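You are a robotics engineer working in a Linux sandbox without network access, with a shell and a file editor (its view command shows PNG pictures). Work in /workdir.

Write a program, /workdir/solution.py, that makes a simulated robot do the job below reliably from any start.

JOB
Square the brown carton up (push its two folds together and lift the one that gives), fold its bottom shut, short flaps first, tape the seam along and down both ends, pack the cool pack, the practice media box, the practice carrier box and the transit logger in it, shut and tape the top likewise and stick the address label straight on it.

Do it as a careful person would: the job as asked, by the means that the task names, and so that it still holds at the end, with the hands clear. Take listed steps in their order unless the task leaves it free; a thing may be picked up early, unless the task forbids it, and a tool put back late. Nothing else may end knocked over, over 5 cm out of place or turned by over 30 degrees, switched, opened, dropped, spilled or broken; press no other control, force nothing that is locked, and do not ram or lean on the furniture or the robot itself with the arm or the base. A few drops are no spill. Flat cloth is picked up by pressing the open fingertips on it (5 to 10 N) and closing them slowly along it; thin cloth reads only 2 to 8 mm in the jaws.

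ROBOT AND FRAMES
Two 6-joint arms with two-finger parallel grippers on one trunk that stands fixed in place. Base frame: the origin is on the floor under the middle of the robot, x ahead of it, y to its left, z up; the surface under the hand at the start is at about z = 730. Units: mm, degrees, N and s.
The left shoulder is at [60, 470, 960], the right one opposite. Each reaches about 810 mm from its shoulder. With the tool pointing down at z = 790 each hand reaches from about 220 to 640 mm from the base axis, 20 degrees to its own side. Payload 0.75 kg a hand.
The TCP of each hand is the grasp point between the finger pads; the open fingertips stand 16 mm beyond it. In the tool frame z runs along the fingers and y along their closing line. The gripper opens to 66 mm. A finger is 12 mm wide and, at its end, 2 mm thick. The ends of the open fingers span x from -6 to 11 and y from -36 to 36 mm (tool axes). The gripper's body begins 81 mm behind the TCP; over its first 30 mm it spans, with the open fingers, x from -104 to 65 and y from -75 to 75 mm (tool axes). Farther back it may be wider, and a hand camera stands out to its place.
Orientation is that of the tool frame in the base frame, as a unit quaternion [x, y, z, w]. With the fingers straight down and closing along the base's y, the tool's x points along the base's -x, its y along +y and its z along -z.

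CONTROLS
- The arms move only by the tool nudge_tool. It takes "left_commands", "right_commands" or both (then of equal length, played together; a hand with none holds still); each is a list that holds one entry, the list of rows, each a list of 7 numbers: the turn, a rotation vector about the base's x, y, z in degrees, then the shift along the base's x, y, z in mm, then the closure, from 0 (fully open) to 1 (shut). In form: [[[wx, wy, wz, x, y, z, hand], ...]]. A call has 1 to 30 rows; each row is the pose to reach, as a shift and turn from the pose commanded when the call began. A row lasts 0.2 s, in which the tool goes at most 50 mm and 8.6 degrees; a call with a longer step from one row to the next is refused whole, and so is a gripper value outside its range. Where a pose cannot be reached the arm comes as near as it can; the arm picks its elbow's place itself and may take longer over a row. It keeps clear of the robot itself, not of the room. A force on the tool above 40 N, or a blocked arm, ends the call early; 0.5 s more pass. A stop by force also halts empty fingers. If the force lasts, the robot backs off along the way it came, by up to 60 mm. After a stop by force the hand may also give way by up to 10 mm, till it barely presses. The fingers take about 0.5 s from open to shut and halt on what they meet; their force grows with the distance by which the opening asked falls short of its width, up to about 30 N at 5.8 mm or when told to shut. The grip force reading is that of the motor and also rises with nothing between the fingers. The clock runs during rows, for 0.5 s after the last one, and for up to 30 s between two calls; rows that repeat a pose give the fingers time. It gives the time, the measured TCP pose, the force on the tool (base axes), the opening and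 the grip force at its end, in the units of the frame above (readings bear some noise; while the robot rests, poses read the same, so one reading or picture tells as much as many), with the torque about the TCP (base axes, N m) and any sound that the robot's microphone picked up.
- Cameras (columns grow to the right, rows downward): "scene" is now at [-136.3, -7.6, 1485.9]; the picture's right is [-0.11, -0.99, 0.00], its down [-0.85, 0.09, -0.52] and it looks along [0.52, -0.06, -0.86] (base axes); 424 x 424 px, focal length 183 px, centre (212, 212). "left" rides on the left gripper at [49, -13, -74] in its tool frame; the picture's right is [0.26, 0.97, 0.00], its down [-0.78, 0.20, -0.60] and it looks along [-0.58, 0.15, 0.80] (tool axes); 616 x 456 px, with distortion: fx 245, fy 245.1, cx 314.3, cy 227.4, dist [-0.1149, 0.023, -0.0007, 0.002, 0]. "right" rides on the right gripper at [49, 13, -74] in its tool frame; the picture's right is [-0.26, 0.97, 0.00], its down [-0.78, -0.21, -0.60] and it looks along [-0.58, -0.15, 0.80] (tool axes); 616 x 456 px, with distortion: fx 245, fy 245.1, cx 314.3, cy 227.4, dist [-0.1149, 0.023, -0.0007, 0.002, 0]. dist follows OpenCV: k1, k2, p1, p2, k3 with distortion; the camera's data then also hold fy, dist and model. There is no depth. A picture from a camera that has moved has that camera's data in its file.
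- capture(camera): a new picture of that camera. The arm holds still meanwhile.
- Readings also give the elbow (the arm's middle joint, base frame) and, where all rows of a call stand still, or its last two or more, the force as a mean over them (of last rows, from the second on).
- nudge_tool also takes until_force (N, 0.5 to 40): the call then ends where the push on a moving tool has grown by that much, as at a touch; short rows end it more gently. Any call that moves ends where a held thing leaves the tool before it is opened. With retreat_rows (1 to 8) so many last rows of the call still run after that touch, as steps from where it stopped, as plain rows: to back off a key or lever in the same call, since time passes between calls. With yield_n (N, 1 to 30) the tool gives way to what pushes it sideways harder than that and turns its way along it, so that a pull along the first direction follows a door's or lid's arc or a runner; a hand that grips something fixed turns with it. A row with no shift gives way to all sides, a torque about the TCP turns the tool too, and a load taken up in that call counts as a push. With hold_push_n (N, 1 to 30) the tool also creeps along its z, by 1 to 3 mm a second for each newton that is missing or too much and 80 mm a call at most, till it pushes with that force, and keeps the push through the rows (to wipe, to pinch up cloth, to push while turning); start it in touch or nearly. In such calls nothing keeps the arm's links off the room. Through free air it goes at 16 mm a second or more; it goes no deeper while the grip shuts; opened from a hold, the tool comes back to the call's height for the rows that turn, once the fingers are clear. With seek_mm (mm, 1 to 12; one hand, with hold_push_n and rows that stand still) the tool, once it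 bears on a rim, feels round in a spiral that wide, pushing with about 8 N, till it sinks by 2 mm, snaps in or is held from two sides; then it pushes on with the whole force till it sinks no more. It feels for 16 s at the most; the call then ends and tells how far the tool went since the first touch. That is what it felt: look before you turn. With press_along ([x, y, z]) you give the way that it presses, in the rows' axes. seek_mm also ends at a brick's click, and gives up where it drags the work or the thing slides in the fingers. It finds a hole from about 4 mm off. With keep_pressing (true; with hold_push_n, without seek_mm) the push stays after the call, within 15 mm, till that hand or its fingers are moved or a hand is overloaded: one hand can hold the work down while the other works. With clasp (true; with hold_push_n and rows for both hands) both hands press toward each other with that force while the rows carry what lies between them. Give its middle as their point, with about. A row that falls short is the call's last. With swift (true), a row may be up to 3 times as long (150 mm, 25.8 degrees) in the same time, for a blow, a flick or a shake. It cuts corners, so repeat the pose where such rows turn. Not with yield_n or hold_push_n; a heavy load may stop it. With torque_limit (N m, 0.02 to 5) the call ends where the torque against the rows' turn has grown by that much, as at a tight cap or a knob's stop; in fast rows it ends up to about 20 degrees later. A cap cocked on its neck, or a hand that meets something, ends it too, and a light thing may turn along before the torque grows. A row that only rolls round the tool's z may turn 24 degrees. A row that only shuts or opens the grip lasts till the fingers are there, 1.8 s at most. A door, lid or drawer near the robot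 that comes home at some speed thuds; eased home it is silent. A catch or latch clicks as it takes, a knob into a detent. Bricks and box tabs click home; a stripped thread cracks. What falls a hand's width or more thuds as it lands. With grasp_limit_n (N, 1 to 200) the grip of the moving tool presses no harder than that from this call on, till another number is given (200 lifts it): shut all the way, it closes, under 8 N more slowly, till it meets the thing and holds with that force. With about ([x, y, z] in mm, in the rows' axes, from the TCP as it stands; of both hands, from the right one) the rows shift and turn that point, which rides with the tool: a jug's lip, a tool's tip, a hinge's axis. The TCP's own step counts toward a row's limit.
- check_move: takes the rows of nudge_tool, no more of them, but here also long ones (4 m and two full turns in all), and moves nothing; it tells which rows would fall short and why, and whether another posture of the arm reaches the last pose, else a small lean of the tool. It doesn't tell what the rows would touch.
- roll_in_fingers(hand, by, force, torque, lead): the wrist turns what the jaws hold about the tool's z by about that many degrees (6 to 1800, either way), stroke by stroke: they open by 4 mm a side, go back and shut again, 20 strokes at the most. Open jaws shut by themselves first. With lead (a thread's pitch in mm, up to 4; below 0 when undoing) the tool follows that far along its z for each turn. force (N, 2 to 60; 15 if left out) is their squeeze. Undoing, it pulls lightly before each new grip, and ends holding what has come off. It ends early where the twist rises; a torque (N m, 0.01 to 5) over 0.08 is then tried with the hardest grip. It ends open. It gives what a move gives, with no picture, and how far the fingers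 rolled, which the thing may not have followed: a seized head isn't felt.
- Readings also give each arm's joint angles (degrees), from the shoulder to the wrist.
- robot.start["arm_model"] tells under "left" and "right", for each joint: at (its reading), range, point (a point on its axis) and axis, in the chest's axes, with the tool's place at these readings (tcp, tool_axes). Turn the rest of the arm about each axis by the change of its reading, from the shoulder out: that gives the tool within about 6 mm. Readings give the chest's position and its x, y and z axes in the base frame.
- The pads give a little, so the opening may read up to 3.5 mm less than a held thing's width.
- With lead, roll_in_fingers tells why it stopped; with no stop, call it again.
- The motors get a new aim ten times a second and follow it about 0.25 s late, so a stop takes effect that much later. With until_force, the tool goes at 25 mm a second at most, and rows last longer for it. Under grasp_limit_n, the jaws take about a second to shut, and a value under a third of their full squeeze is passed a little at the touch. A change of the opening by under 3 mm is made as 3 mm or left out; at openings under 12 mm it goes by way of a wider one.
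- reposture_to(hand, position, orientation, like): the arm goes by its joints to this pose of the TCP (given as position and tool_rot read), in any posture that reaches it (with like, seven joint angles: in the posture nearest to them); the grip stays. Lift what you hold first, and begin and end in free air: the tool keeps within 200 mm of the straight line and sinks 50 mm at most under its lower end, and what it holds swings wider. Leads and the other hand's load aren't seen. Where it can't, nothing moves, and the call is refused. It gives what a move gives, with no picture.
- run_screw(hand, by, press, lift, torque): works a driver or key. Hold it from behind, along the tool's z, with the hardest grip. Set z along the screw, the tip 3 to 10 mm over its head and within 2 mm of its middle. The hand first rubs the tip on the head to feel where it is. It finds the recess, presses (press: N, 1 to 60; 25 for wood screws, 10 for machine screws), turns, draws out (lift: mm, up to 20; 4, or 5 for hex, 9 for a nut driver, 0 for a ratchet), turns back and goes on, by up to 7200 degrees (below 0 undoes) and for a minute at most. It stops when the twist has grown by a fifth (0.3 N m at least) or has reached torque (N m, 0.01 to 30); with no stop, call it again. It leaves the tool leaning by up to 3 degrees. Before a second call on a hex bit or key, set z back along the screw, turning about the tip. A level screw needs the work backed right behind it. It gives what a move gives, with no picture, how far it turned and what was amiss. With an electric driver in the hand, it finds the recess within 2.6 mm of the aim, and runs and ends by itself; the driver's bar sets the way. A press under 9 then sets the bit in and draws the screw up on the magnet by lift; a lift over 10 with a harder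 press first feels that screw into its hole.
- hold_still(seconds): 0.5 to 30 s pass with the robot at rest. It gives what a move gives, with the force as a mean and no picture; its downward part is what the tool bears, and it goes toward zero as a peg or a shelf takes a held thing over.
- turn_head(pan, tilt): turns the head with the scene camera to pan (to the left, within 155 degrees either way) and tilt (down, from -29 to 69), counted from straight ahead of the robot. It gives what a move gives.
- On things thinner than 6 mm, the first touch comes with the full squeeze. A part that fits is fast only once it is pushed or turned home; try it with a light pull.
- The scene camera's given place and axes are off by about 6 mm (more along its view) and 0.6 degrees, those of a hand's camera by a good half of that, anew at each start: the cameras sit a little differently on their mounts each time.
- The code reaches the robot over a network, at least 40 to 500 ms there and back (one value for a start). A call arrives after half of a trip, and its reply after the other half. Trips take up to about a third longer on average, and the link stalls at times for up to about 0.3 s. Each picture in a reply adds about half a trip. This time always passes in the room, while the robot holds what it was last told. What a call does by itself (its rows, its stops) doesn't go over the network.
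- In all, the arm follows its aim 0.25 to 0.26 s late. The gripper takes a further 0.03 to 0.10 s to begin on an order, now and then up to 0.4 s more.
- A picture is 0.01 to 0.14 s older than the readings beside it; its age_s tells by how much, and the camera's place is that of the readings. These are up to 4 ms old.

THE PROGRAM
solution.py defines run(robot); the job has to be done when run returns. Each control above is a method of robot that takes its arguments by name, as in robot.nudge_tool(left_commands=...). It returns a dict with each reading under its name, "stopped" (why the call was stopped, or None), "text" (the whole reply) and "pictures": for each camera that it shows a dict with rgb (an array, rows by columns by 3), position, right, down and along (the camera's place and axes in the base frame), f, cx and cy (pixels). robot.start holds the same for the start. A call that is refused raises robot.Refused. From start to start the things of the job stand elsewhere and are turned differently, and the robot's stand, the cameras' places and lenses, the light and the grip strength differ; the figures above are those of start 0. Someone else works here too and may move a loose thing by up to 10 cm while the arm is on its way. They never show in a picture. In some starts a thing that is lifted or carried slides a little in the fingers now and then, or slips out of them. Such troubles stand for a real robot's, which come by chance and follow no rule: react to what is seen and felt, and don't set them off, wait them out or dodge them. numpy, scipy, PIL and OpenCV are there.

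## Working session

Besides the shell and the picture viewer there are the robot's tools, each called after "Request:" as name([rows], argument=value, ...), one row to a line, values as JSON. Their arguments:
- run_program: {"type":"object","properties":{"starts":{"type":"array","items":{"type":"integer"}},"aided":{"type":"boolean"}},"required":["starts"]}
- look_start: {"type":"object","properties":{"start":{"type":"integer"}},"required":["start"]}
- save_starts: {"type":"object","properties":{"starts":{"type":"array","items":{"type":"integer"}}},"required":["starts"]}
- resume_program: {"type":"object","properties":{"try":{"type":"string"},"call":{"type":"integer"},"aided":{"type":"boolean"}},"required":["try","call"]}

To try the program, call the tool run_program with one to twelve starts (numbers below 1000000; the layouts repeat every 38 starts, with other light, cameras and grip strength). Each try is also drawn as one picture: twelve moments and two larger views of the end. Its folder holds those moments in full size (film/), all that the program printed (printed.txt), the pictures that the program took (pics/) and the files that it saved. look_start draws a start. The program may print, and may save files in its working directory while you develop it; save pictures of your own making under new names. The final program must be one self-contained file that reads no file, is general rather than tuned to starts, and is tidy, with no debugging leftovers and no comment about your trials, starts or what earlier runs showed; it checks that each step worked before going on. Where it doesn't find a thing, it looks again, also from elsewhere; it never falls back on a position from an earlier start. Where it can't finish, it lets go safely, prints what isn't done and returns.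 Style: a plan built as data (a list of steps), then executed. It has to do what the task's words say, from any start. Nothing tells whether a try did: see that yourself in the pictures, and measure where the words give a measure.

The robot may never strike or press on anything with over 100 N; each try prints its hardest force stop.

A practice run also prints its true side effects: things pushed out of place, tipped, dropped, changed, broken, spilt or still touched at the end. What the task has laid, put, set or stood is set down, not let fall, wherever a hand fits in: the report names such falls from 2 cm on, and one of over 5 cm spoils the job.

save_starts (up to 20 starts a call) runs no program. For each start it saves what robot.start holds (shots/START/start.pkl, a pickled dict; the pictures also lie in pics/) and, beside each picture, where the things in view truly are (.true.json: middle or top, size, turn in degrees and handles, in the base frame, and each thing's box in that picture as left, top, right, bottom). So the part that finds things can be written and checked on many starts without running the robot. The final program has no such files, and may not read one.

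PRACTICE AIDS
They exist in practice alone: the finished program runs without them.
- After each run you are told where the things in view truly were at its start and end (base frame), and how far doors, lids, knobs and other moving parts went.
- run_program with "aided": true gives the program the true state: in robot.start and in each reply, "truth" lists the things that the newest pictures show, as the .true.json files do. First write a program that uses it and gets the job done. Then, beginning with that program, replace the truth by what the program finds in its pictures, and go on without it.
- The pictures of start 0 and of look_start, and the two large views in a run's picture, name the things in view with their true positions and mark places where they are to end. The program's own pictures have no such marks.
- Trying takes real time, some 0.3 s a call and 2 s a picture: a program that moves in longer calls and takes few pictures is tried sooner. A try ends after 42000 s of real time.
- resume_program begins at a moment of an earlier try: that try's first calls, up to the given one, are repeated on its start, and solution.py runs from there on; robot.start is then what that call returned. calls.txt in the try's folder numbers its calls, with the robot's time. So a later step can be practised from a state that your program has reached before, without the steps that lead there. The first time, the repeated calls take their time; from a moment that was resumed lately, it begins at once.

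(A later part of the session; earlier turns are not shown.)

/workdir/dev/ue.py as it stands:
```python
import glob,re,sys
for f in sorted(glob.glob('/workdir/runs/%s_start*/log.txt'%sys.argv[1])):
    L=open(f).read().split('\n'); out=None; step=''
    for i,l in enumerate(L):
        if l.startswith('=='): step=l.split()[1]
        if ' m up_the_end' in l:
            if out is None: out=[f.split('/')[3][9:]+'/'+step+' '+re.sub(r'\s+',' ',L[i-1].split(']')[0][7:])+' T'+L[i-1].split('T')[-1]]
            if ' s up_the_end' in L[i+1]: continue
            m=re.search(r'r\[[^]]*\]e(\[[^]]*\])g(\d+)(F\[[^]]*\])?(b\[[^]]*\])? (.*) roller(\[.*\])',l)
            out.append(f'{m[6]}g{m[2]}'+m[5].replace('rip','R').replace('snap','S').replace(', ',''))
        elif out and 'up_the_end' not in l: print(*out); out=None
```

Request:
run_program(starts=[155,159,161,163,165,167,168,169,119,56,95,122], aided=true)

```text
start 155: the program ran to its end; ended at 1152 s after 709 calls; force stops 0; side effects: none; picture: runs/113_start155/film.png
truly, at the start (base frame, mm): brown carton middle [420.0, -15.0, 732.0], turned -90.0 degrees; cool pack middle [367.0, 174.0, 742.0], turned 162.0 degrees; brown carton inside top [375.0, -15.0, 808.0], turned -90.0 degrees; practice media box middle [363.0, 392.0, 749.0], turned -106.0 degrees; practice carrier box middle [549.0, 256.0, 743.0], turned -108.0 degrees; transit logger middle [432.0, 276.0, 739.0], turned 107.0 degrees; address label middle [375.0, -535.0, 806.0], turned -90.0 degrees; brown carton back bottom flap middle [331.0, -165.0, 741.0], turned to 0.0 degrees (shut 90.0, open 0.0); brown carton back wall middle [420.0, -165.0, 741.0], turned to 178.0 degrees (shut 90.0, open 0.0); brown carton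 front bottom flap middle [331.0, -15.0, 732.0], turned to 0.0 degrees (shut 90.0, open 0.0); brown carton left bottom flap middle [335.0, 20.0, 738.0], turned to 0.0 degrees (shut 90.0, open 0.0); brown carton left wall middle [420.0, 20.0, 738.0], turned to 2.0 degrees (shut 90.0, open 0.0); brown carton back top flap middle [509.0, -165.0, 741.0], turned to 0.0 degrees (shut 90.0, open 0.0); brown carton left top flap middle [505.0, 20.0, 738.0], turned to 0.0 degrees (shut 90.0, open 0.0); brown carton front top flap middle [509.0, -15.0, 732.0], turned to 0.0 degrees (shut 90.0, open 0.0); blue tape gun middle [444.0, -391.0, 759.0], turned 10.0 degrees
truly, at the end (base frame, mm): brown carton middle [473.0, -86.0, 782.0], turned -70.0 degrees; address label middle [395.0, -125.0, 835.0], turned 21.0 degrees; label feeder middle [401.0, -535.0, 767.0], turned -90.0 degrees; blue tape gun middle [448.0, -393.0, 759.0], turned 9.0 degrees; brown carton right top flap middle [426.0, -185.0, 829.0], turned to 89.9 degrees (shut 90.0, open 0.0); brown carton right wall middle [441.0, -221.0, 782.0], turned to 87.5 degrees (shut 90.0, open 0.0); brown carton back top flap middle [367.0, -132.0, 833.0], turned to 90.2 degrees (shut 90.0, open 0.0); brown carton back wall middle [331.0, -145.0, 782.0], turned to 92.5 degrees (shut 90.0, open 0.0); brown carton front top flap middle [437.0, -99.0, 833.0], turned to 90.2 degrees (shut 90.0, open 0.0); brown carton left wall middle [364.0, -11.0, 782.0], turned to 87.5 degrees (shut 90.0, open 0.0); brown carton left top flap middle [378.0, -46.0, 829.0], turned to 89.9 degrees (shut 90.0, open 0.0)
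truly, parts that move: brown carton back bottom flap turns from 90 (shut) to 0 (open) degrees: 0 at the start, 0 to 90.3 on the way, 90 at the end; brown carton back wall turns from 90 (shut) to 0 (open) degrees: 178 at the start, 45 to 178 on the way, 92.5 at the end; brown carton front bottom flap turns from 90 (shut) to 0 (open) degrees: 0 at the start, 0 to 90.3 on the way, 90 at the end; brown carton left bottom flap turns from 90 (shut) to 0 (open) degrees: 0 at the start, 0 to 108.3 on the way, 89.7 at the end; brown carton left wall turns from 90 (shut) to 0 (open) degrees: 2 at the start, 2 to 135 on the way, 87.5 at the end; brown carton back top flap turns from 90 (shut) to 0 (open) degrees: 0 at the start, -29.9 to 90.3 on the way, 90.2 at the end; brown carton left top flap turns from 90 (shut) to 0 (open) degrees: 0 at the start, 0 to 109.9 on the way, 89.9 at the end; brown carton front top flap turns from 90 (shut) to 0 (open) degrees: 0 at the start, -41 to 90.3 on the way, 90.2 at the end

start 159: the program ran to its end; ended at 1298 s after 737 calls; force stops 0; side effects: none; picture: runs/113_start159/film.png
truly, at the start (base frame, mm): brown carton middle [372.0, -43.0, 732.0], turned -71.0 degrees; cool pack middle [378.0, 202.0, 742.0], turned -176.0 degrees; brown carton inside top [330.0, -57.0, 808.0], turned -71.0 degrees; practice media box middle [381.0, 320.0, 749.0], turned 180.0 degrees; practice carrier box middle [560.0, 77.0, 743.0], turned 175.0 degrees; transit logger middle [506.0, 422.0, 739.0], turned -51.0 degrees; address label middle [382.0, -541.0, 806.0], turned -91.0 degrees; brown carton left bottom flap middle [280.0, -36.0, 738.0], turned to 0.0 degrees (shut 90.0, open 0.0); brown carton front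 bottom flap middle [288.0, -71.0, 732.0], turned to 0.0 degrees (shut 90.0, open 0.0); brown carton left wall middle [361.0, -9.0, 738.0], turned to 2.0 degrees (shut 90.0, open 0.0); brown carton left top flap middle [441.0, 18.0, 738.0], turned to 0.0 degrees (shut 90.0, open 0.0); brown carton back bottom flap middle [335.0, -213.0, 741.0], turned to 0.0 degrees (shut 90.0, open 0.0); brown carton front top flap middle [456.0, -14.0, 732.0], turned to 0.0 degrees (shut 90.0, open 0.0); brown carton back wall middle [420.0, -185.0, 741.0], turned to 178.0 degrees (shut 90.0, open 0.0); brown carton back top flap middle [504.0, -156.0, 741.0], turned to 0.0 degrees (shut 90.0, open 0.0)
truly, at the end (base frame, mm): brown carton middle [474.0, -85.0, 782.0], turned -69.0 degrees; address label middle [390.0, -116.0, 835.0], turned 20.0 degrees; label feeder middle [408.0, -542.0, 767.0], turned -91.0 degrees; blue tape gun middle [462.0, -378.0, 759.0], turned 2.0 degrees; brown carton right top flap middle [428.0, -183.0, 829.0], turned to 89.9 degrees (shut 90.0, open 0.0); brown carton right wall middle [442.0, -219.0, 782.0], turned to 88.2 degrees (shut 90.0, open 0.0); brown carton back top flap middle [368.0, -130.0, 833.0], turned to 90.2 degrees (shut 90.0, open 0.0); brown carton back wall middle [332.0, -143.0, 782.0], turned to 91.8 degrees (shut 90.0, open 0.0); brown carton front top flap middle [438.0, -98.0, 833.0], turned to 90.2 degrees (shut 90.0, open 0.0); brown carton left wall middle [364.0, -9.0, 782.0], turned to 88.2 degrees (shut 90.0, open 0.0); brown carton left top flap middle [378.0, -45.0, 829.0], turned to 89.9 degrees (shut 90.0, open 0.0)
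truly, parts that move: brown carton left bottom flap turns from 90 (shut) to 0 (open) degrees: 0 at the start, 0 to 108.5 on the way, 89.7 at the end; brown carton front bottom flap turns from 90 (shut) to 0 (open) degrees: 0 at the start, 0 to 90.3 on the way, 90 at the end; brown carton left wall turns from 90 (shut) to 0 (open) degrees: 2 at the start, 2 to 135 on the way, 88.2 at the end; brown carton left top flap turns from 90 (shut) to 0 (open) degrees: 0 at the start, 0 to 109 on the way, 89.9 at the end; brown carton back bottom flap turns from 90 (shut) to 0 (open) degrees: 0 at the start, -0.1 to 90.3 on the way, 90 at the end; brown carton front top flap turns from 90 (shut) to 0 (open) degrees: 0 at the start, -41.2 to 90.3 on the way, 90.2 at the end; brown carton back wall turns from 90 (shut) to 0 (open) degrees: 178 at the start, 45 to 178 on the way, 91.8 at the end; brown carton back top flap turns from 90 (shut) to 0 (open) degrees: 0 at the start, -29.5 to 90.3 on the way, 90.2 at the end

start 161: the program ran to its end; ended at 1159 s after 768 calls; force stops 0; side effects: none; picture: runs/113_start161/film.png
truly, at the start (base frame, mm): cool pack middle [320.0, 210.0, 742.0], turned -83.0 degrees; brown carton inside top [396.0, -8.0, 808.0], turned -120.0 degrees; practice media box middle [487.0, 405.0, 749.0], turned -81.0 degrees; practice carrier box middle [431.0, 213.0, 743.0], turned -57.0 degrees; transit logger middle [633.0, 275.0, 739.0], turned -65.0 degrees; address label middle [419.0, -577.0, 806.0], turned -114.0 degrees; brown carton back wall middle [360.0, -160.0, 741.0], turned to 178.0 degrees (shut 90.0, open 0.0); brown carton back bottom flap middle [283.0, -116.0, 741.0], turned to 0.0 degrees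 (shut 90.0, open 0.0); brown carton back top flap middle [437.0, -205.0, 741.0], turned to 0.0 degrees (shut 90.0, open 0.0); brown carton front bottom flap middle [358.0, 14.0, 732.0], turned to 0.0 degrees (shut 90.0, open 0.0); brown carton left bottom flap middle [379.0, 42.0, 738.0], turned to 0.0 degrees (shut 90.0, open 0.0); brown carton left wall middle [453.0, 0.0, 738.0], turned to 2.0 degrees (shut 90.0, open 0.0); brown carton front top flap middle [512.0, -75.0, 732.0], turned to 0.0 degrees (shut 90.0, open 0.0); brown carton left top flap middle [526.0, -43.0, 738.0], turned to 0.0 degrees (shut 90.0, open 0.0); blue tape gun middle [473.0, -366.0, 759.0], turned 24.0 degrees
truly, at the end (base frame, mm): brown carton middle [470.0, -92.0, 782.0], turned -72.0 degrees; address label middle [388.0, -115.0, 835.0], turned 20.0 degrees; label feeder middle [443.0, -588.0, 767.0], turned -113.0 degrees; blue tape gun middle [475.0, -365.0, 759.0], turned 23.0 degrees; brown carton right top flap middle [421.0, -188.0, 829.0], turned to 89.9 degrees (shut 90.0, open 0.0); brown carton right wall middle [433.0, -224.0, 782.0], turned to 88.9 degrees (shut 90.0, open 0.0); brown carton back top flap middle [362.0, -131.0, 833.0], turned to 90.3 degrees (shut 90.0, open 0.0); brown carton back wall middle [325.0, -143.0, 782.0], turned to 91.1 degrees (shut 90.0, open 0.0); brown carton front top flap middle [434.0, -104.0, 833.0], turned to 90.3 degrees (shut 90.0, open 0.0); brown carton left wall middle [362.0, -11.0, 782.0], turned to 88.9 degrees (shut 90.0, open 0.0); brown carton left top flap middle [375.0, -47.0, 829.0], turned to 89.9 degrees (shut 90.0, open 0.0)
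truly, parts that move: brown carton back wall turns from 90 (shut) to 0 (open) degrees: 178 at the start, 45 to 178 on the way, 91.1 at the end; brown carton back bottom flap turns from 90 (shut) to 0 (open) degrees: 0 at the start, 0 to 90.3 on the way, 90 at the end; brown carton back top flap turns from 90 (shut) to 0 (open) degrees: 0 at the start, -30.1 to 90.3 on the way, 90.3 at the end; brown carton front bottom flap turns from 90 (shut) to 0 (open) degrees: 0 at the start, -0.1 to 90.3 on the way, 90 at the end; brown carton left bottom flap turns from 90 (shut) to 0 (open) degrees: 0 at the start, 0 to 108.4 on the way, 89.7 at the end; brown carton left wall turns from 90 (shut) to 0 (open) degrees: 2 at the start, 2 to 135 on the way, 88.9 at the end; brown carton front top flap turns from 90 (shut) to 0 (open) degrees: 0 at the start, -40 to 90.3 on the way, 90.3 at the end; brown carton left top flap turns from 90 (shut) to 0 (open) degrees: 0 at the start, -0.3 to 109.1 on the way, 89.9 at the end

start 163: the program ran to its end; ended at 1337 s after 845 calls; force stops 0; side effects: none; picture: runs/113_start163/film.png
truly, at the start (base frame, mm): cool pack middle [552.0, 251.0, 742.0], turned -129.0 degrees; brown carton inside top [434.0, 50.0, 808.0], turned -100.0 degrees; practice media box middle [282.0, 371.0, 749.0], turned 99.0 degrees; practice carrier box middle [327.0, 278.0, 743.0], turned -9.0 degrees; transit logger middle [401.0, 369.0, 739.0], turned -120.0 degrees; address label middle [375.0, -485.0, 806.0], turned -90.0 degrees; brown carton back bottom flap middle [364.0, -90.0, 741.0], turned to 0.0 degrees (shut 90.0, open 0.0); brown carton back wall middle [452.0, -106.0, 741.0], turned to 178.0 degrees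 (shut 90.0, open 0.0); brown carton front bottom flap middle [391.0, 57.0, 732.0], turned to 0.0 degrees (shut 90.0, open 0.0); brown carton left bottom flap middle [401.0, 91.0, 738.0], turned to 0.0 degrees (shut 90.0, open 0.0); brown carton left wall middle [484.0, 76.0, 738.0], turned to 2.0 degrees (shut 90.0, open 0.0); brown carton back top flap middle [539.0, -121.0, 741.0], turned to 0.0 degrees (shut 90.0, open 0.0); brown carton front top flap middle [565.0, 26.0, 732.0], turned to 0.0 degrees (shut 90.0, open 0.0); brown carton left top flap middle [568.0, 61.0, 738.0], turned to 0.0 degrees (shut 90.0, open 0.0); blue tape gun middle [444.0, -341.0, 759.0], turned 10.0 degrees
truly, at the end (base frame, mm): brown carton middle [475.0, -87.0, 782.0], turned -70.0 degrees; address label middle [392.0, -114.0, 835.0], turned 19.0 degrees; label feeder middle [401.0, -485.0, 767.0], turned -90.0 degrees; blue tape gun middle [452.0, -341.0, 759.0], turned 9.0 degrees; brown carton right top flap middle [428.0, -183.0, 829.0], turned to 90.0 degrees (shut 90.0, open 0.0); brown carton right wall middle [440.0, -219.0, 782.0], turned to 89.7 degrees (shut 90.0, open 0.0); brown carton back top flap middle [367.0, -126.0, 833.0], turned to 90.3 degrees (shut 90.0, open 0.0); brown carton back wall middle [331.0, -139.0, 782.0], turned to 90.3 degrees (shut 90.0, open 0.0); brown carton front top flap middle [439.0, -100.0, 833.0], turned to 90.3 degrees (shut 90.0, open 0.0); brown carton left wall middle [365.0, -8.0, 782.0], turned to 89.7 degrees (shut 90.0, open 0.0); brown carton left top flap middle [378.0, -44.0, 829.0], turned to 90.0 degrees (shut 90.0, open 0.0)
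truly, parts that move: brown carton back bottom flap turns from 90 (shut) to 0 (open) degrees: 0 at the start, 0 to 90.3 on the way, 90 at the end; brown carton back wall turns from 90 (shut) to 0 (open) degrees: 178 at the start, 45 to 178 on the way, 90.3 at the end; brown carton front bottom flap turns from 90 (shut) to 0 (open) degrees: 0 at the start, 0 to 90.3 on the way, 90 at the end; brown carton left bottom flap turns from 90 (shut) to 0 (open) degrees: 0 at the start, 0 to 108.7 on the way, 89.7 at the end; brown carton left wall turns from 90 (shut) to 0 (open) degrees: 2 at the start, 2 to 135 on the way, 89.7 at the end; brown carton back top flap turns from 90 (shut) to 0 (open) degrees: 0 at the start, -32.5 to 90.3 on the way, 90.3 at the end; brown carton front top flap turns from 90 (shut) to 0 (open) degrees: 0 at the start, -40.3 to 90.3 on the way, 90.3 at the end; brown carton left top flap turns from 90 (shut) to 0 (open) degrees: 0 at the start, 0 to 109.2 on the way, 90 at the end
tape the bottom: the roller is caught

start 165: the program ran to its end; ended at 1191 s after 712 calls; force stops 0; side effects: none; picture: runs/113_start165/film.png
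truly, at the start (base frame, mm): brown carton middle [370.0, 35.0, 732.0], turned -90.0 degrees; cool pack middle [318.0, 259.0, 742.0], turned 113.0 degrees; brown carton inside top [325.0, 35.0, 808.0], turned -90.0 degrees; practice media box middle [284.0, 453.0, 749.0], turned -33.0 degrees; practice carrier box middle [514.0, 202.0, 743.0], turned -33.0 degrees; transit logger middle [403.0, 440.0, 739.0], turned 143.0 degrees; address label middle [325.0, -485.0, 806.0], turned -90.0 degrees; brown carton back bottom flap middle [281.0, -115.0, 741.0], turned to 0.0 degrees (shut 90.0, open 0.0); brown carton front bottom flap middle [281.0, 35.0, 732.0], turned to 0.0 degrees (shut 90.0, open 0.0); brown carton back wall middle [370.0, -115.0, 741.0], turned to 178.0 degrees (shut 90.0, open 0.0); brown carton left bottom flap middle [285.0, 70.0, 738.0], turned to 0.0 degrees (shut 90.0, open 0.0); brown carton left wall middle [370.0, 70.0, 738.0], turned to 2.0 degrees (shut 90.0, open 0.0); brown carton back top flap middle [459.0, -115.0, 741.0], turned to 0.0 degrees (shut 90.0, open 0.0); brown carton front top flap middle [459.0, 35.0, 732.0], turned to 0.0 degrees (shut 90.0, open 0.0); brown carton left top flap middle [455.0, 70.0, 738.0], turned to 0.0 degrees (shut 90.0, open 0.0); blue tape gun middle [394.0, -341.0, 759.0], turned 10.0 degrees
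truly, at the end (base frame, mm): brown carton middle [474.0, -92.0, 782.0], turned -71.0 degrees; address label middle [397.0, -125.0, 835.0], turned 20.0 degrees; label feeder middle [351.0, -485.0, 767.0], turned -90.0 degrees; blue tape gun middle [396.0, -343.0, 759.0], turned 10.0 degrees; brown carton right top flap middle [425.0, -190.0, 829.0], turned to 90.0 degrees (shut 90.0, open 0.0); brown carton right wall middle [439.0, -226.0, 782.0], turned to 87.8 degrees (shut 90.0, open 0.0); brown carton back top flap middle [367.0, -136.0, 833.0], turned to 90.3 degrees (shut 90.0, open 0.0); brown carton back wall middle [330.0, -148.0, 782.0], turned to 92.2 degrees (shut 90.0, open 0.0); brown carton front top flap middle [438.0, -105.0, 833.0], turned to 90.3 degrees (shut 90.0, open 0.0); brown carton left wall middle [365.0, -15.0, 782.0], turned to 87.8 degrees (shut 90.0, open 0.0); brown carton left top flap middle [379.0, -50.0, 829.0], turned to 90.0 degrees (shut 90.0, open 0.0)
truly, parts that move: brown carton back bottom flap turns from 90 (shut) to 0 (open) degrees: 0 at the start, 0 to 90.3 on the way, 90 at the end; brown carton front bottom flap turns from 90 (shut) to 0 (open) degrees: 0 at the start, 0 to 90.3 on the way, 90 at the end; brown carton back wall turns from 90 (shut) to 0 (open) degrees: 178 at the start, 45 to 178 on the way, 92.2 at the end; brown carton left bottom flap turns from 90 (shut) to 0 (open) degrees: 0 at the start, 0 to 108.5 on the way, 89.7 at the end; brown carton left wall turns from 90 (shut) to 0 (open) degrees: 2 at the start, 2 to 135 on the way, 87.8 at the end; brown carton back top flap turns from 90 (shut) to 0 (open) degrees: 0 at the start, -33.1 to 90.3 on the way, 90.3 at the end; brown carton front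 top flap turns from 90 (shut) to 0 (open) degrees: 0 at the start, -41.3 to 90.3 on the way, 90.3 at the end; brown carton left top flap turns from 90 (shut) to 0 (open) degrees: 0 at the start, 0 to 109.3 on the way, 90 at the end

start 167: the program ran to its end; ended at 1184 s after 811 calls; force stops 1, the hardest at 40 N; side effects: none; picture: runs/113_start167/film.png
truly, at the start (base frame, mm): cool pack middle [563.0, 246.0, 742.0], turned 115.0 degrees; brown carton inside top [427.0, 1.0, 808.0], turned -105.0 degrees; practice media box middle [370.0, 288.0, 749.0], turned -113.0 degrees; practice carrier box middle [413.0, 179.0, 743.0], turned -146.0 degrees; transit logger middle [265.0, 219.0, 739.0], turned 67.0 degrees; address label middle [375.0, -535.0, 806.0], turned -90.0 degrees; brown carton back bottom flap middle [346.0, -133.0, 741.0], turned to 0.0 degrees (shut 90.0, open 0.0); brown carton back wall middle [432.0, -156.0, 741.0], turned to 178.0 degrees (shut 90.0, open 0.0); brown carton front bottom flap middle [385.0, 12.0, 732.0], turned to 0.0 degrees (shut 90.0, open 0.0); brown carton left bottom flap middle [397.0, 45.0, 738.0], turned to 0.0 degrees (shut 90.0, open 0.0); brown carton back top flap middle [518.0, -178.0, 741.0], turned to 0.0 degrees (shut 90.0, open 0.0); brown carton left wall middle [479.0, 23.0, 738.0], turned to 2.0 degrees (shut 90.0, open 0.0); brown carton front top flap middle [556.0, -34.0, 732.0], turned to 0.0 degrees (shut 90.0, open 0.0); brown carton left top flap middle [561.0, 1.0, 738.0], turned to 0.0 degrees (shut 90.0, open 0.0); blue tape gun middle [444.0, -391.0, 759.0], turned 10.0 degrees
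truly, at the end (base frame, mm): brown carton middle [473.0, -88.0, 782.0], turned -69.0 degrees; address label middle [396.0, -124.0, 835.0], turned 20.0 degrees; label feeder middle [401.0, -535.0, 767.0], turned -90.0 degrees; blue tape gun middle [449.0, -392.0, 759.0], turned 10.0 degrees; brown carton right top flap middle [427.0, -186.0, 829.0], turned to 90.0 degrees (shut 90.0, open 0.0); brown carton right wall middle [442.0, -221.0, 782.0], turned to 88.4 degrees (shut 90.0, open 0.0); brown carton back top flap middle [367.0, -133.0, 833.0], turned to 90.3 degrees (shut 90.0, open 0.0); brown carton back wall middle [331.0, -146.0, 782.0], turned to 91.6 degrees (shut 90.0, open 0.0); brown carton front top flap middle [437.0, -101.0, 833.0], turned to 90.3 degrees (shut 90.0, open 0.0); brown carton left wall middle [362.0, -12.0, 782.0], turned to 88.4 degrees (shut 90.0, open 0.0); brown carton left top flap middle [376.0, -48.0, 829.0], turned to 90.0 degrees (shut 90.0, open 0.0)
truly, parts that move: brown carton back bottom flap turns from 90 (shut) to 0 (open) degrees: 0 at the start, 0 to 90.3 on the way, 90 at the end; brown carton back wall turns from 90 (shut) to 0 (open) degrees: 178 at the start, 45 to 178 on the way, 91.6 at the end; brown carton front bottom flap turns from 90 (shut) to 0 (open) degrees: 0 at the start, 0 to 90.3 on the way, 90 at the end; brown carton left bottom flap turns from 90 (shut) to 0 (open) degrees: 0 at the start, 0 to 109 on the way, 89.7 at the end; brown carton back top flap turns from 90 (shut) to 0 (open) degrees: 0 at the start, -29.8 to 90.3 on the way, 90.3 at the end; brown carton left wall turns from 90 (shut) to 0 (open) degrees: 2 at the start, 2 to 135 on the way, 88.4 at the end; brown carton front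 top flap turns from 90 (shut) to 0 (open) degrees: 0 at the start, -41.5 to 90.4 on the way, 90.3 at the end; brown carton left top flap turns from 90 (shut) to 0 (open) degrees: 0 at the start, 0 to 109 on the way, 90 at the end
open the flat carton: stopped in row 1 (left hand): the force on the tool passed its limit at 40 N
pack the practice media box: the practice media box is not squarely in the fingers
pack the practice media box: the practice media box is not squarely in the fingers

start 168: the program ran to its end; ended at 1381 s after 891 calls; force stops 0; side effects: none; picture: runs/113_start168/film.png
truly, at the start (base frame, mm): brown carton middle [370.0, -65.0, 732.0], turned -90.0 degrees; cool pack middle [404.0, 352.0, 742.0], turned 96.0 degrees; brown carton inside top [325.0, -65.0, 808.0], turned -90.0 degrees; practice media box middle [285.0, 332.0, 749.0], turned -175.0 degrees; practice carrier box middle [471.0, 323.0, 743.0], turned -92.0 degrees; transit logger middle [493.0, 140.0, 739.0], turned 63.0 degrees; address label middle [325.0, -585.0, 806.0], turned -90.0 degrees; brown carton back wall middle [370.0, -215.0, 741.0], turned to 178.0 degrees (shut 90.0, open 0.0); brown carton back bottom flap middle [281.0, -215.0, 741.0], turned to 0.0 degrees (shut 90.0, open 0.0); brown carton front bottom flap middle [281.0, -65.0, 732.0], turned to 0.0 degrees (shut 90.0, open 0.0); brown carton left bottom flap middle [285.0, -30.0, 738.0], turned to 0.0 degrees (shut 90.0, open 0.0); brown carton left wall middle [370.0, -30.0, 738.0], turned to 2.0 degrees (shut 90.0, open 0.0); brown carton back top flap middle [459.0, -215.0, 741.0], turned to 0.0 degrees (shut 90.0, open 0.0); brown carton front top flap middle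 [459.0, -65.0, 732.0], turned to 0.0 degrees (shut 90.0, open 0.0); brown carton left top flap middle [455.0, -30.0, 738.0], turned to 0.0 degrees (shut 90.0, open 0.0); blue tape gun middle [394.0, -441.0, 759.0], turned 10.0 degrees
truly, at the end (base frame, mm): brown carton middle [477.0, -96.0, 782.0], turned -71.0 degrees; address label middle [389.0, -130.0, 835.0], turned 21.0 degrees; blue tape gun middle [398.0, -441.0, 759.0], turned 10.0 degrees; label feeder middle [351.0, -585.0, 767.0], turned -90.0 degrees; brown carton right top flap middle [427.0, -193.0, 829.0], turned to 90.0 degrees (shut 90.0, open 0.0); brown carton right wall middle [440.0, -229.0, 782.0], turned to 88.4 degrees (shut 90.0, open 0.0); brown carton back top flap middle [369.0, -137.0, 833.0], turned to 90.3 degrees (shut 90.0, open 0.0); brown carton back wall middle [332.0, -149.0, 782.0], turned to 91.6 degrees (shut 90.0, open 0.0); brown carton front top flap middle [441.0, -108.0, 833.0], turned to 90.3 degrees (shut 90.0, open 0.0); brown carton left wall middle [369.0, -17.0, 782.0], turned to 88.4 degrees (shut 90.0, open 0.0); brown carton left top flap middle [382.0, -52.0, 829.0], turned to 90.0 degrees (shut 90.0, open 0.0)
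truly, parts that move: brown carton back wall turns from 90 (shut) to 0 (open) degrees: 178 at the start, 45 to 178 on the way, 91.6 at the end; brown carton back bottom flap turns from 90 (shut) to 0 (open) degrees: 0 at the start, 0 to 90.3 on the way, 90 at the end; brown carton front bottom flap turns from 90 (shut) to 0 (open) degrees: 0 at the start, 0 to 90.3 on the way, 90 at the end; brown carton left bottom flap turns from 90 (shut) to 0 (open) degrees: 0 at the start, 0 to 108.9 on the way, 89.7 at the end; brown carton left wall turns from 90 (shut) to 0 (open) degrees: 2 at the start, 2 to 135 on the way, 88.4 at the end; brown carton back top flap turns from 90 (shut) to 0 (open) degrees: 0 at the start, -31 to 90.3 on the way, 90.3 at the end; brown carton front top flap turns from 90 (shut) to 0 (open) degrees: 0 at the start, -41.7 to 90.3 on the way, 90.3 at the end; brown carton left top flap turns from 90 (shut) to 0 (open) degrees: 0 at the start, 0 to 115 on the way, 90 at the end
open the flat carton: neither fold gave
turn the carton over: things keep moving
tape the top: no tape comes off the gun

start 169: the program ran to its end; ended at 1194 s after 710 calls; force stops 0; side effects: none; picture: runs/113_start169/film.png
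truly, at the start (base frame, mm): brown carton middle [389.0, -73.0, 732.0], turned -81.0 degrees; cool pack middle [428.0, 172.0, 742.0], turned 39.0 degrees; brown carton inside top [345.0, -80.0, 808.0], turned -81.0 degrees; practice media box middle [403.0, 315.0, 749.0], turned 99.0 degrees; practice carrier box middle [548.0, 163.0, 743.0], turned 98.0 degrees; transit logger middle [291.0, 179.0, 739.0], turned -119.0 degrees; address label middle [357.0, -603.0, 806.0], turned -87.0 degrees; brown carton back wall middle [412.0, -221.0, 741.0], turned to 178.0 degrees (shut 90.0, open 0.0); brown carton back top flap middle [500.0, -207.0, 741.0], turned to 0.0 degrees (shut 90.0, open 0.0); brown carton back bottom flap middle [324.0, -235.0, 741.0], turned to 0.0 degrees (shut 90.0, open 0.0); blue tape gun middle [491.0, -424.0, 759.0], turned 5.0 degrees; brown carton front top flap middle [477.0, -59.0, 732.0], turned to 0.0 degrees (shut 90.0, open 0.0); brown carton left wall middle [383.0, -38.0, 738.0], turned to 2.0 degrees (shut 90.0, open 0.0); brown carton front bottom flap middle [301.0, -87.0, 732.0], turned to 0.0 degrees (shut 90.0, open 0.0); brown carton left top flap middle [467.0, -25.0, 738.0], turned to 0.0 degrees (shut 90.0, open 0.0); brown carton left bottom flap middle [299.0, -52.0, 738.0], turned to 0.0 degrees (shut 90.0, open 0.0)
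truly, at the end (base frame, mm): brown carton middle [334.0, -135.0, 856.0], turned -69.0 degrees; cool pack middle [328.0, 288.0, 742.0], turned 90.0 degrees; brown carton inside top [406.0, -108.0, 901.0], turned -69.0 degrees; practice media box middle [419.0, 290.0, 749.0], turned 94.0 degrees; practice carrier box middle [547.0, 307.0, 743.0], turned 136.0 degrees; transit logger middle [490.0, 246.0, 739.0], turned -90.0 degrees; address label middle [357.0, -603.0, 806.0], turned -87.0 degrees; brown carton right wall middle [446.0, -212.0, 856.0], turned to 89.8 degrees (shut 90.0, open 0.0); brown carton left wall middle [366.0, -3.0, 856.0], turned to 89.8 degrees (shut 90.0, open 0.0); brown carton right bottom flap middle [433.0, -176.0, 905.0], turned to 87.2 degrees (shut 90.0, open 0.0); brown carton left bottom flap middle [380.0, -39.0, 905.0], turned to 87.2 degrees (shut 90.0, open 0.0); brown carton back bottom flap middle [450.0, -91.0, 931.0], turned to 52.2 degrees (shut 90.0, open 0.0); brown carton front bottom flap middle [363.0, -124.0, 930.0], turned to 52.3 degrees (shut 90.0, open 0.0); brown carton right top flap middle [446.0, -212.0, 772.0], turned to 0.1 degrees (shut 90.0, open 0.0); brown carton left top flap middle [366.0, -3.0, 772.0], turned to -0.0 degrees (shut 90.0, open 0.0); brown carton back wall middle [478.0, -80.0, 856.0], turned to 90.2 degrees (shut 90.0, open 0.0)
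truly, parts that move: brown carton back wall turns from 90 (shut) to 0 (open) degrees: 178 at the start, 45 to 178 on the way, 90.2 at the end; brown carton back top flap turns from 90 (shut) to 0 (open) degrees: 0 at the start, -1.1 to 2 on the way, 1.1 at the end; brown carton back bottom flap turns from 90 (shut) to 0 (open) degrees: 0 at the start, 0 to 90.3 on the way, 52.2 at the end; brown carton front top flap turns from 90 (shut) to 0 (open) degrees: 0 at the start, -1.9 to 1 on the way, -0.5 at the end; brown carton left wall turns from 90 (shut) to 0 (open) degrees: 2 at the start, 2 to 135 on the way, 89.8 at the end; brown carton front bottom flap turns from 90 (shut) to 0 (open) degrees: 0 at the start, 0 to 90.3 on the way, 52.3 at the end; brown carton left top flap turns from 90 (shut) to 0 (open) degrees: 0 at the start, 0 to 0 on the way, -0 at the end; brown carton left bottom flap turns from 90 (shut) to 0 (open) degrees: 0 at the start, 0 to 108.4 on the way, 87.2 at the end
tape the bottom: no tape comes off the gun
tape the bottom: no tape comes off the gun
tape the bottom: no tape comes off the gun
tape the bottom: no tape comes off the gun
tape the bottom: no tape comes off the gun
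GAVE UP at 7

start 119: the program ran to its end; ended at 1947 s after 1290 calls; force stops 0; side effects: none; picture: runs/113_start119/film.png
truly, at the start (base frame, mm): brown carton middle [395.0, 20.0, 732.0], turned -128.0 degrees; cool pack middle [336.0, 263.0, 742.0], turned 77.0 degrees; brown carton inside top [360.0, 47.0, 808.0], turned -128.0 degrees; practice media box middle [299.0, 378.0, 749.0], turned -179.0 degrees; practice carrier box middle [446.0, 400.0, 743.0], turned 143.0 degrees; transit logger middle [549.0, 200.0, 739.0], turned 53.0 degrees; address label middle [340.0, -515.0, 806.0], turned -71.0 degrees; brown carton back wall middle [304.0, -99.0, 741.0], turned to 178.0 degrees (shut 90.0, open 0.0); brown carton left wall middle [417.0, 47.0, 738.0], turned to 2.0 degrees (shut 90.0, open 0.0); brown carton back bottom flap middle [233.0, -45.0, 741.0], turned to 0.0 degrees (shut 90.0, open 0.0); brown carton back top flap middle [374.0, -153.0, 741.0], turned to 0.0 degrees (shut 90.0, open 0.0); brown carton front bottom flap middle [325.0, 74.0, 732.0], turned to 0.0 degrees (shut 90.0, open 0.0); brown carton front top flap middle [466.0, -35.0, 732.0], turned to 0.0 degrees (shut 90.0, open 0.0); brown carton left bottom flap middle [349.0, 99.0, 738.0], turned to 0.0 degrees (shut 90.0, open 0.0); brown carton left top flap middle [484.0, -4.0, 738.0], turned to 0.0 degrees (shut 90.0, open 0.0); blue tape gun middle [441.0, -334.0, 759.0], turned 3.0 degrees
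truly, at the end (base frame, mm): brown carton middle [476.0, -89.0, 782.0], turned -70.0 degrees; address label middle [392.0, -118.0, 835.0], turned 18.0 degrees; label feeder middle [365.0, -506.0, 767.0], turned -71.0 degrees; blue tape gun middle [447.0, -338.0, 759.0], turned 5.0 degrees; brown carton right top flap middle [429.0, -186.0, 829.0], turned to 90.0 degrees (shut 90.0, open 0.0); brown carton right wall middle [442.0, -222.0, 782.0], turned to 89.0 degrees (shut 90.0, open 0.0); brown carton back top flap middle [368.0, -131.0, 833.0], turned to 90.3 degrees (shut 90.0, open 0.0); brown carton back wall middle [332.0, -144.0, 782.0], turned to 91.0 degrees (shut 90.0, open 0.0); brown carton front top flap middle [440.0, -102.0, 833.0], turned to 90.3 degrees (shut 90.0, open 0.0); brown carton left wall middle [366.0, -11.0, 782.0], turned to 89.0 degrees (shut 90.0, open 0.0); brown carton left top flap middle [380.0, -47.0, 829.0], turned to 90.0 degrees (shut 90.0, open 0.0)
truly, parts that move: brown carton back wall turns from 90 (shut) to 0 (open) degrees: 178 at the start, 45 to 178 on the way, 91 at the end; brown carton left wall turns from 90 (shut) to 0 (open) degrees: 2 at the start, 2 to 135 on the way, 89 at the end; brown carton back bottom flap turns from 90 (shut) to 0 (open) degrees: 0 at the start, 0 to 90.3 on the way, 90 at the end; brown carton back top flap turns from 90 (shut) to 0 (open) degrees: 0 at the start, -31.5 to 90.3 on the way, 90.3 at the end; brown carton front bottom flap turns from 90 (shut) to 0 (open) degrees: 0 at the start, 0 to 90.3 on the way, 90 at the end; brown carton front top flap turns from 90 (shut) to 0 (open) degrees: 0 at the start, -37.1 to 90.3 on the way, 90.3 at the end; brown carton left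 bottom flap turns from 90 (shut) to 0 (open) degrees: 0 at the start, 0 to 108.4 on the way, 89.7 at the end; brown carton left top flap turns from 90 (shut) to 0 (open) degrees: 0 at the start, 0 to 109.1 on the way, 90 at the end
tape the bottom: the tape has gaps
tape the bottom: the tape has gaps
tape the bottom: the tape has gaps
tape the bottom: the tape has gaps

start 56: the program ran to its end; ended at 1293 s after 893 calls; force stops 0; side effects: none; picture: runs/113_start56/film.png
truly, at the start (base frame, mm): brown carton middle [442.0, 77.0, 732.0], turned -99.0 degrees; cool pack middle [413.0, 399.0, 742.0], turned -87.0 degrees; brown carton inside top [398.0, 84.0, 808.0], turned -99.0 degrees; practice media box middle [492.0, 517.0, 749.0], turned -47.0 degrees; practice carrier box middle [490.0, 285.0, 743.0], turned 168.0 degrees; transit logger middle [301.0, 316.0, 739.0], turned -87.0 degrees; address label middle [411.0, -482.0, 806.0], turned -98.0 degrees; brown carton back bottom flap middle [332.0, -57.0, 741.0], turned to 0.0 degrees (shut 90.0, open 0.0); brown carton back wall middle [419.0, -71.0, 741.0], turned to 178.0 degrees (shut 90.0, open 0.0); brown carton front bottom flap middle [355.0, 91.0, 732.0], turned to 0.0 degrees (shut 90.0, open 0.0); brown carton left bottom flap middle [364.0, 125.0, 738.0], turned to 0.0 degrees (shut 90.0, open 0.0); brown carton left wall middle [448.0, 112.0, 738.0], turned to 2.0 degrees (shut 90.0, open 0.0); brown carton left top flap middle [532.0, 99.0, 738.0], turned to 0.0 degrees (shut 90.0, open 0.0); brown carton back top flap middle [507.0, -84.0, 741.0], turned to 0.0 degrees (shut 90.0, open 0.0); brown carton front top flap middle [530.0, 64.0, 732.0], turned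 to 0.0 degrees (shut 90.0, open 0.0); carton leaflet middle [770.0, 123.0, 863.0], turned -94.0 degrees
truly, at the end (base frame, mm): brown carton middle [487.0, -79.0, 782.0], turned -68.0 degrees; address label middle [406.0, -114.0, 835.0], turned 21.0 degrees; label feeder middle [436.0, -486.0, 767.0], turned -97.0 degrees; blue tape gun middle [458.0, -322.0, 759.0], turned -5.0 degrees; brown carton right top flap middle [444.0, -177.0, 829.0], turned to 90.0 degrees (shut 90.0, open 0.0); brown carton right wall middle [459.0, -212.0, 782.0], turned to 89.5 degrees (shut 90.0, open 0.0); brown carton back top flap middle [381.0, -124.0, 833.0], turned to 90.3 degrees (shut 90.0, open 0.0); brown carton back wall middle [345.0, -138.0, 782.0], turned to 90.5 degrees (shut 90.0, open 0.0); brown carton front top flap middle [452.0, -93.0, 833.0], turned to 90.3 degrees (shut 90.0, open 0.0); brown carton left wall middle [374.0, -5.0, 782.0], turned to 89.5 degrees (shut 90.0, open 0.0); brown carton left top flap middle [389.0, -40.0, 829.0], turned to 90.0 degrees (shut 90.0, open 0.0)
truly, parts that move: brown carton back bottom flap turns from 90 (shut) to 0 (open) degrees: 0 at the start, 0 to 90.3 on the way, 90 at the end; brown carton back wall turns from 90 (shut) to 0 (open) degrees: 178 at the start, 45 to 178 on the way, 90.5 at the end; brown carton front bottom flap turns from 90 (shut) to 0 (open) degrees: 0 at the start, 0 to 90.3 on the way, 90 at the end; brown carton left bottom flap turns from 90 (shut) to 0 (open) degrees: 0 at the start, 0 to 108.7 on the way, 89.7 at the end; brown carton left wall turns from 90 (shut) to 0 (open) degrees: 2 at the start, 2 to 135 on the way, 89.5 at the end; brown carton left top flap turns from 90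 (shut) to 0 (open) degrees: 0 at the start, 0 to 113.9 on the way, 90 at the end; brown carton back top flap turns from 90 (shut) to 0 (open) degrees: 0 at the start, -29.7 to 90.3 on the way, 90.3 at the end; brown carton front top flap turns from 90 (shut) to 0 (open) degrees: 0 at the start, -36.2 to 90.3 on the way, 90.3 at the end
open the flat carton: the carton has stayed flat
tape the bottom: the tape has gaps

start 95: the program ran to its end; ended at 1315 s after 720 calls; force stops 0; side effects: none; picture: runs/113_start95/film.png
truly, at the start (base frame, mm): brown carton middle [410.0, -29.0, 732.0], turned -92.0 degrees; cool pack middle [353.0, 244.0, 742.0], turned 2.0 degrees; brown carton inside top [365.0, -27.0, 808.0], turned -92.0 degrees; practice media box middle [412.0, 423.0, 749.0], turned 166.0 degrees; practice carrier box middle [480.0, 211.0, 743.0], turned -71.0 degrees; transit logger middle [533.0, 326.0, 739.0], turned -61.0 degrees; address label middle [340.0, -570.0, 806.0], turned -88.0 degrees; brown carton left wall middle [411.0, 6.0, 738.0], turned to 2.0 degrees (shut 90.0, open 0.0); brown carton left bottom flap middle [326.0, 10.0, 738.0], turned to 0.0 degrees (shut 90.0, open 0.0); brown carton front bottom flap middle [321.0, -25.0, 732.0], turned to 0.0 degrees (shut 90.0, open 0.0); brown carton back bottom flap middle [315.0, -175.0, 741.0], turned to 0.0 degrees (shut 90.0, open 0.0); brown carton back wall middle [404.0, -178.0, 741.0], turned to 178.0 degrees (shut 90.0, open 0.0); brown carton left top flap middle [496.0, 3.0, 738.0], turned to 0.0 degrees (shut 90.0, open 0.0); brown carton front top flap middle [499.0, -32.0, 732.0], turned to 0.0 degrees (shut 90.0, open 0.0); brown carton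 back top flap middle [493.0, -182.0, 741.0], turned to 0.0 degrees (shut 90.0, open 0.0); blue tape gun middle [424.0, -371.0, 759.0], turned 14.0 degrees
truly, at the end (base frame, mm): brown carton middle [473.0, -91.0, 782.0], turned -71.0 degrees; address label middle [391.0, -121.0, 835.0], turned 20.0 degrees; label feeder middle [366.0, -569.0, 767.0], turned -88.0 degrees; blue tape gun middle [429.0, -371.0, 759.0], turned 12.0 degrees; brown carton right top flap middle [425.0, -189.0, 829.0], turned to 89.9 degrees (shut 90.0, open 0.0); brown carton right wall middle [438.0, -224.0, 782.0], turned to 88.2 degrees (shut 90.0, open 0.0); brown carton back top flap middle [365.0, -134.0, 833.0], turned to 90.2 degrees (shut 90.0, open 0.0); brown carton back wall middle [329.0, -147.0, 782.0], turned to 91.8 degrees (shut 90.0, open 0.0); brown carton front top flap middle [437.0, -104.0, 833.0], turned to 90.2 degrees (shut 90.0, open 0.0); brown carton left wall middle [364.0, -13.0, 782.0], turned to 88.2 degrees (shut 90.0, open 0.0); brown carton left top flap middle [378.0, -49.0, 829.0], turned to 89.9 degrees (shut 90.0, open 0.0)
truly, parts that move: brown carton left wall turns from 90 (shut) to 0 (open) degrees: 2 at the start, 2 to 135 on the way, 88.2 at the end; brown carton left bottom flap turns from 90 (shut) to 0 (open) degrees: 0 at the start, 0 to 108.8 on the way, 89.7 at the end; brown carton front bottom flap turns from 90 (shut) to 0 (open) degrees: 0 at the start, 0 to 90.3 on the way, 90 at the end; brown carton back bottom flap turns from 90 (shut) to 0 (open) degrees: 0 at the start, 0 to 90.3 on the way, 90 at the end; brown carton back wall turns from 90 (shut) to 0 (open) degrees: 178 at the start, 45 to 178 on the way, 91.8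 at the end; brown carton left top flap turns from 90 (shut) to 0 (open) degrees: 0 at the start, 0 to 109.3 on the way, 89.9 at the end; brown carton front top flap turns from 90 (shut) to 0 (open) degrees: 0 at the start, -41.3 to 90.3 on the way, 90.2 at the end; brown carton back top flap turns from 90 (shut) to 0 (open) degrees: 0 at the start, -30.7 to 90.3 on the way, 90.2 at the end

start 122: the program ran to its end; ended at 1304 s after 753 calls; force stops 0; side effects: none; picture: runs/113_start122/film.png
truly, at the start (base frame, mm): cool pack middle [427.0, 391.0, 742.0], turned 11.0 degrees; brown carton inside top [247.0, 26.0, 808.0], turned -81.0 degrees; practice media box middle [261.0, 434.0, 749.0], turned 133.0 degrees; practice carrier box middle [345.0, 239.0, 743.0], turned 42.0 degrees; transit logger middle [484.0, 134.0, 739.0], turned -47.0 degrees; address label middle [268.0, -507.0, 806.0], turned -110.0 degrees; brown carton back top flap middle [403.0, -101.0, 741.0], turned to 0.0 degrees (shut 90.0, open 0.0); brown carton back wall middle [315.0, -115.0, 741.0], turned to 178.0 degrees (shut 90.0, open 0.0); brown carton front top flap middle [379.0, 47.0, 732.0], turned to 0.0 degrees (shut 90.0, open 0.0); brown carton left top flap middle [369.0, 81.0, 738.0], turned to 0.0 degrees (shut 90.0, open 0.0); brown carton left wall middle [286.0, 67.0, 738.0], turned to 2.0 degrees (shut 90.0, open 0.0); brown carton back bottom flap middle [228.0, -129.0, 741.0], turned to 0.0 degrees (shut 90.0, open 0.0); brown carton left bottom flap middle [202.0, 54.0, 738.0], turned to 0.0 degrees (shut 90.0, open 0.0); blue tape gun middle [436.0, -337.0, 759.0], turned 1.0 degrees; carton leaflet middle [737.0, 43.0, 863.0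], turned -82.0 degrees
truly, at the end (base frame, mm): brown carton middle [472.0, -89.0, 782.0], turned -70.0 degrees; address label middle [392.0, -115.0, 835.0], turned 20.0 degrees; label feeder middle [292.0, -516.0, 767.0], turned -110.0 degrees; blue tape gun middle [447.0, -333.0, 759.0], turned -2.0 degrees; brown carton right top flap middle [424.0, -186.0, 829.0], turned to 90.0 degrees (shut 90.0, open 0.0); brown carton right wall middle [437.0, -222.0, 782.0], turned to 88.4 degrees (shut 90.0, open 0.0); brown carton back top flap middle [364.0, -131.0, 833.0], turned to 90.3 degrees (shut 90.0, open 0.0); brown carton back wall middle [328.0, -144.0, 782.0], turned to 91.6 degrees (shut 90.0, open 0.0); brown carton front top flap middle [436.0, -102.0, 833.0], turned to 90.3 degrees (shut 90.0, open 0.0); brown carton left wall middle [362.0, -11.0, 782.0], turned to 88.4 degrees (shut 90.0, open 0.0); brown carton left top flap middle [376.0, -47.0, 829.0], turned to 90.0 degrees (shut 90.0, open 0.0)
truly, parts that move: brown carton back top flap turns from 90 (shut) to 0 (open) degrees: 0 at the start, -31.7 to 90.3 on the way, 90.3 at the end; brown carton back wall turns from 90 (shut) to 0 (open) degrees: 178 at the start, 45 to 178 on the way, 91.6 at the end; brown carton front top flap turns from 90 (shut) to 0 (open) degrees: 0 at the start, -40.1 to 90.3 on the way, 90.3 at the end; brown carton left top flap turns from 90 (shut) to 0 (open) degrees: 0 at the start, 0 to 108.9 on the way, 90 at the end; brown carton left wall turns from 90 (shut) to 0 (open) degrees: 2 at the start, 2 to 135 on the way, 88.4 at the end; brown carton back bottom flap turns from 90 (shut) to 0 (open) degrees: 0 at the start, 0 to 90.3 on the way, 90 at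 the end; brown carton left bottom flap turns from 90 (shut) to 0 (open) degrees: 0 at the start, 0 to 108.6 on the way, 89.7 at the end; brown carton front bottom flap turns from 90 (shut) to 0 (open) degrees: 0 at the start, 0 to 90.3 on the way, 90 at the end
```

```bash
cd /workdir; python3 dev/ue.py 113 | sed -E 's/\[(-?[0-9]+) -1([0-9]+) -[0-9]+\]/(\1,\2)/g' | cut -c1-150; grep -h "bare \[(" runs/113_start{119,56}/log.txt | cut -c1-150
```

```text
119/7 6.5 1.1 T[7 -1 13 9 0] (-2,28)g20 (-2,18)g20 (-6,01)g22RR
119/7 2.5 1.5 T[8 -1 15 6 1] (-1,28)g19 (-3,21)g19 (-6,01)g21RR
119/7 5.8 1.1 T[4 -1 12 9 -1] (0,28)g20 (-3,18)g20 (-5,00)g22RR
119/7 6. 0.5 T[4 -1 13 9 -1] (-1,27)g20 (-4,17)g20 (-7,00)g22RR
119/7 6. 1.3 T[4 -1 12 8 -1] (0,27)g20 (-2,18)g20 (-6,01)g22RR
119/17 3.9 1.5 T[3 -1 13 6 1] (-1,27)g19 (-2,18)g20R (-4,10)g21R
122/7 5. 0.6 T[0 1 10 7 -1] (-2,28)g20 (-5,20)g20R (-7,10)g21RR
122/17 5.8 2.3 T[3 0 12 8 1] (0,29)g19 (1,20)g20R (-2,11)g21RR
155/7 5.2 0.5 T[1 4 13 7 0] (-1,29)g20 (-3,21)g20R (-6,16)g20RR
155/17 -2.5 1.3 T[-3 3 11 -2 0] (0,28)g20 (-1,23)g20R (-2,18)g20RR
159/7 4.4 1.4 T[6 -1 11 6 0] (0,30)g20 (-3,22)g20R (-5,17)g20RR
159/17  0.9 -0.1 T[-1 -1 11 1 -1] (-1,26)g20 (0,19)g20R (-3,16)g20RR
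161/7 5. 1.6 T[-1 0 11 6 1] (0,28)g20 (-2,22)g20R (-4,14)g21RR
161/17 5.8 1.1 T[7 1 12 8 -1] (1,29)g19 (0,20)g20R (-2,14)g20RR
163/7 -2.2 1.6 T[4 1 15 1 0] (0,30)g18 (-2,24)g19R (-5,18)g19RR
163/7 3.3 0.8 T[4 0 12 5 -1] (-1,29)g20 (-3,21)g20R (-6,17)g20RR
163/17 3.4 0.6 T[2 0 12 5 0] (-1,29)g20 (-2,21)g20R (-3,15)g20RR
165/7 4.8 0.7 T[1 1 11 6 0] (-2,26)g20 (-4,20)g20R (-6,14)g20RR
165/17 5.2 0.8 T[2 2 11 7 0] (0,27)g20 (-1,20)g20R (-4,16)g20RR
167/7 5.9 0.8 T[5 0 13 8 -1] (-2,30)g20 (-4,21)g20R (-7,13)g20RR
167/17 4.2 1.4 T[4 0 12 7 -1] (0,29)g20 (0,22)g20R (-3,16)g20RR
168/7 0.3 0.8 T[-2 0 8 -1 0] (-1,27)g20 (-3,19)g20R (-6,13)g21RR
168/17 11.6 -6.7 T[-2 1 7 7 0] (-2,12)g22 (-3,03)g22 [-4 -98 -3]g22 (-6,12)g22 (-8,02)g22 [-8 -98 -3]g22 (4,13)g22 (1,00)g22 [-2 -96 -4]g22
168/17 6. 0.7 T[1 1 10 7 0] (0,28)g20 (0,18)g20R (-3,14)g20RR
169/7 -1.6 1.  T[0 2 0 -3 0] (-2,27)g22 (-4,15)g22 [-8 -98 -3]g24R (-5,25)g22 (-7,15)g22 [-11 -98 -4]g24 (4,25)g22 (1,14)g22 [-2 -98 -5]g24
169/7  8.7 -0.1 T[-3 1 2 7 0] (-1,27)g22 (-2,14)g23 [-7 -95 -3]g24R (-4,24)g22 (-7,16)g22 [-9 -97 -7]g23 (4,18)g22 (3,09)g22 [0 -95 -9]g22
169/7 13.6 0.  T[-4 2 1 6 1] (1,26)g22 (-1,15)g22 [-6 -96 -1]g24 (-4,25)g22 (-8,16)g22 [-12 -97 -5]g24R (2,23)g22 (0,15)g22 [-4 -96 -6]g24R
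169/7 15.1 0.6 T[1 2 2 13 0] (2,26)g22 (-1,14)g23 [-5 -94 -5]g24R (-2,22)g22 (-5,09)g22 [-9 -96 -4]g23R (3,16)g22 (0,09)g22 [-2 -98 -4]g23R
169/7 2.6 0.4 T[1 2 2 1 0] (1,28)g22 (-1,15)g22 [-3 -99 -8]g24R (-2,24)g22 (-4,17)g22 [-9 -98 -7]g23 (5,20)g22 (3,10)g22 [-1 -97 0]g23
56/7 6.2 0.4 T[3 1 10 8 -1] (0,26)g19 (-2,18)g20R (-4,08)g21RR
56/7 6.4 0.9 T[3 2 10 8 0] (-1,29)g19 (-3,20)g20R [-4 -108 2]g21RR
56/17 -2.2 2.1 T[0 2 9 -2 0] (1,32)g19 (-1,22)g20R (-2,11)g21R
95/7 8.8 1.4 T[0 1 12 10 -1] (-2,28)g20 (-2,24)g20R [-3 -110 3]g21RR
95/17 3.8 0.8 T[1 1 11 6 0] (0,28)g20 (-1,21)g20R [-1 -114 0]g20RRR
  bare [(90, 0), (102, 0), (113.5, -12)]
  bare [(90, 0)]
  bare [(90, 0)]
  bare [(90, 0)]
  bare [(113.5, -40)]
```

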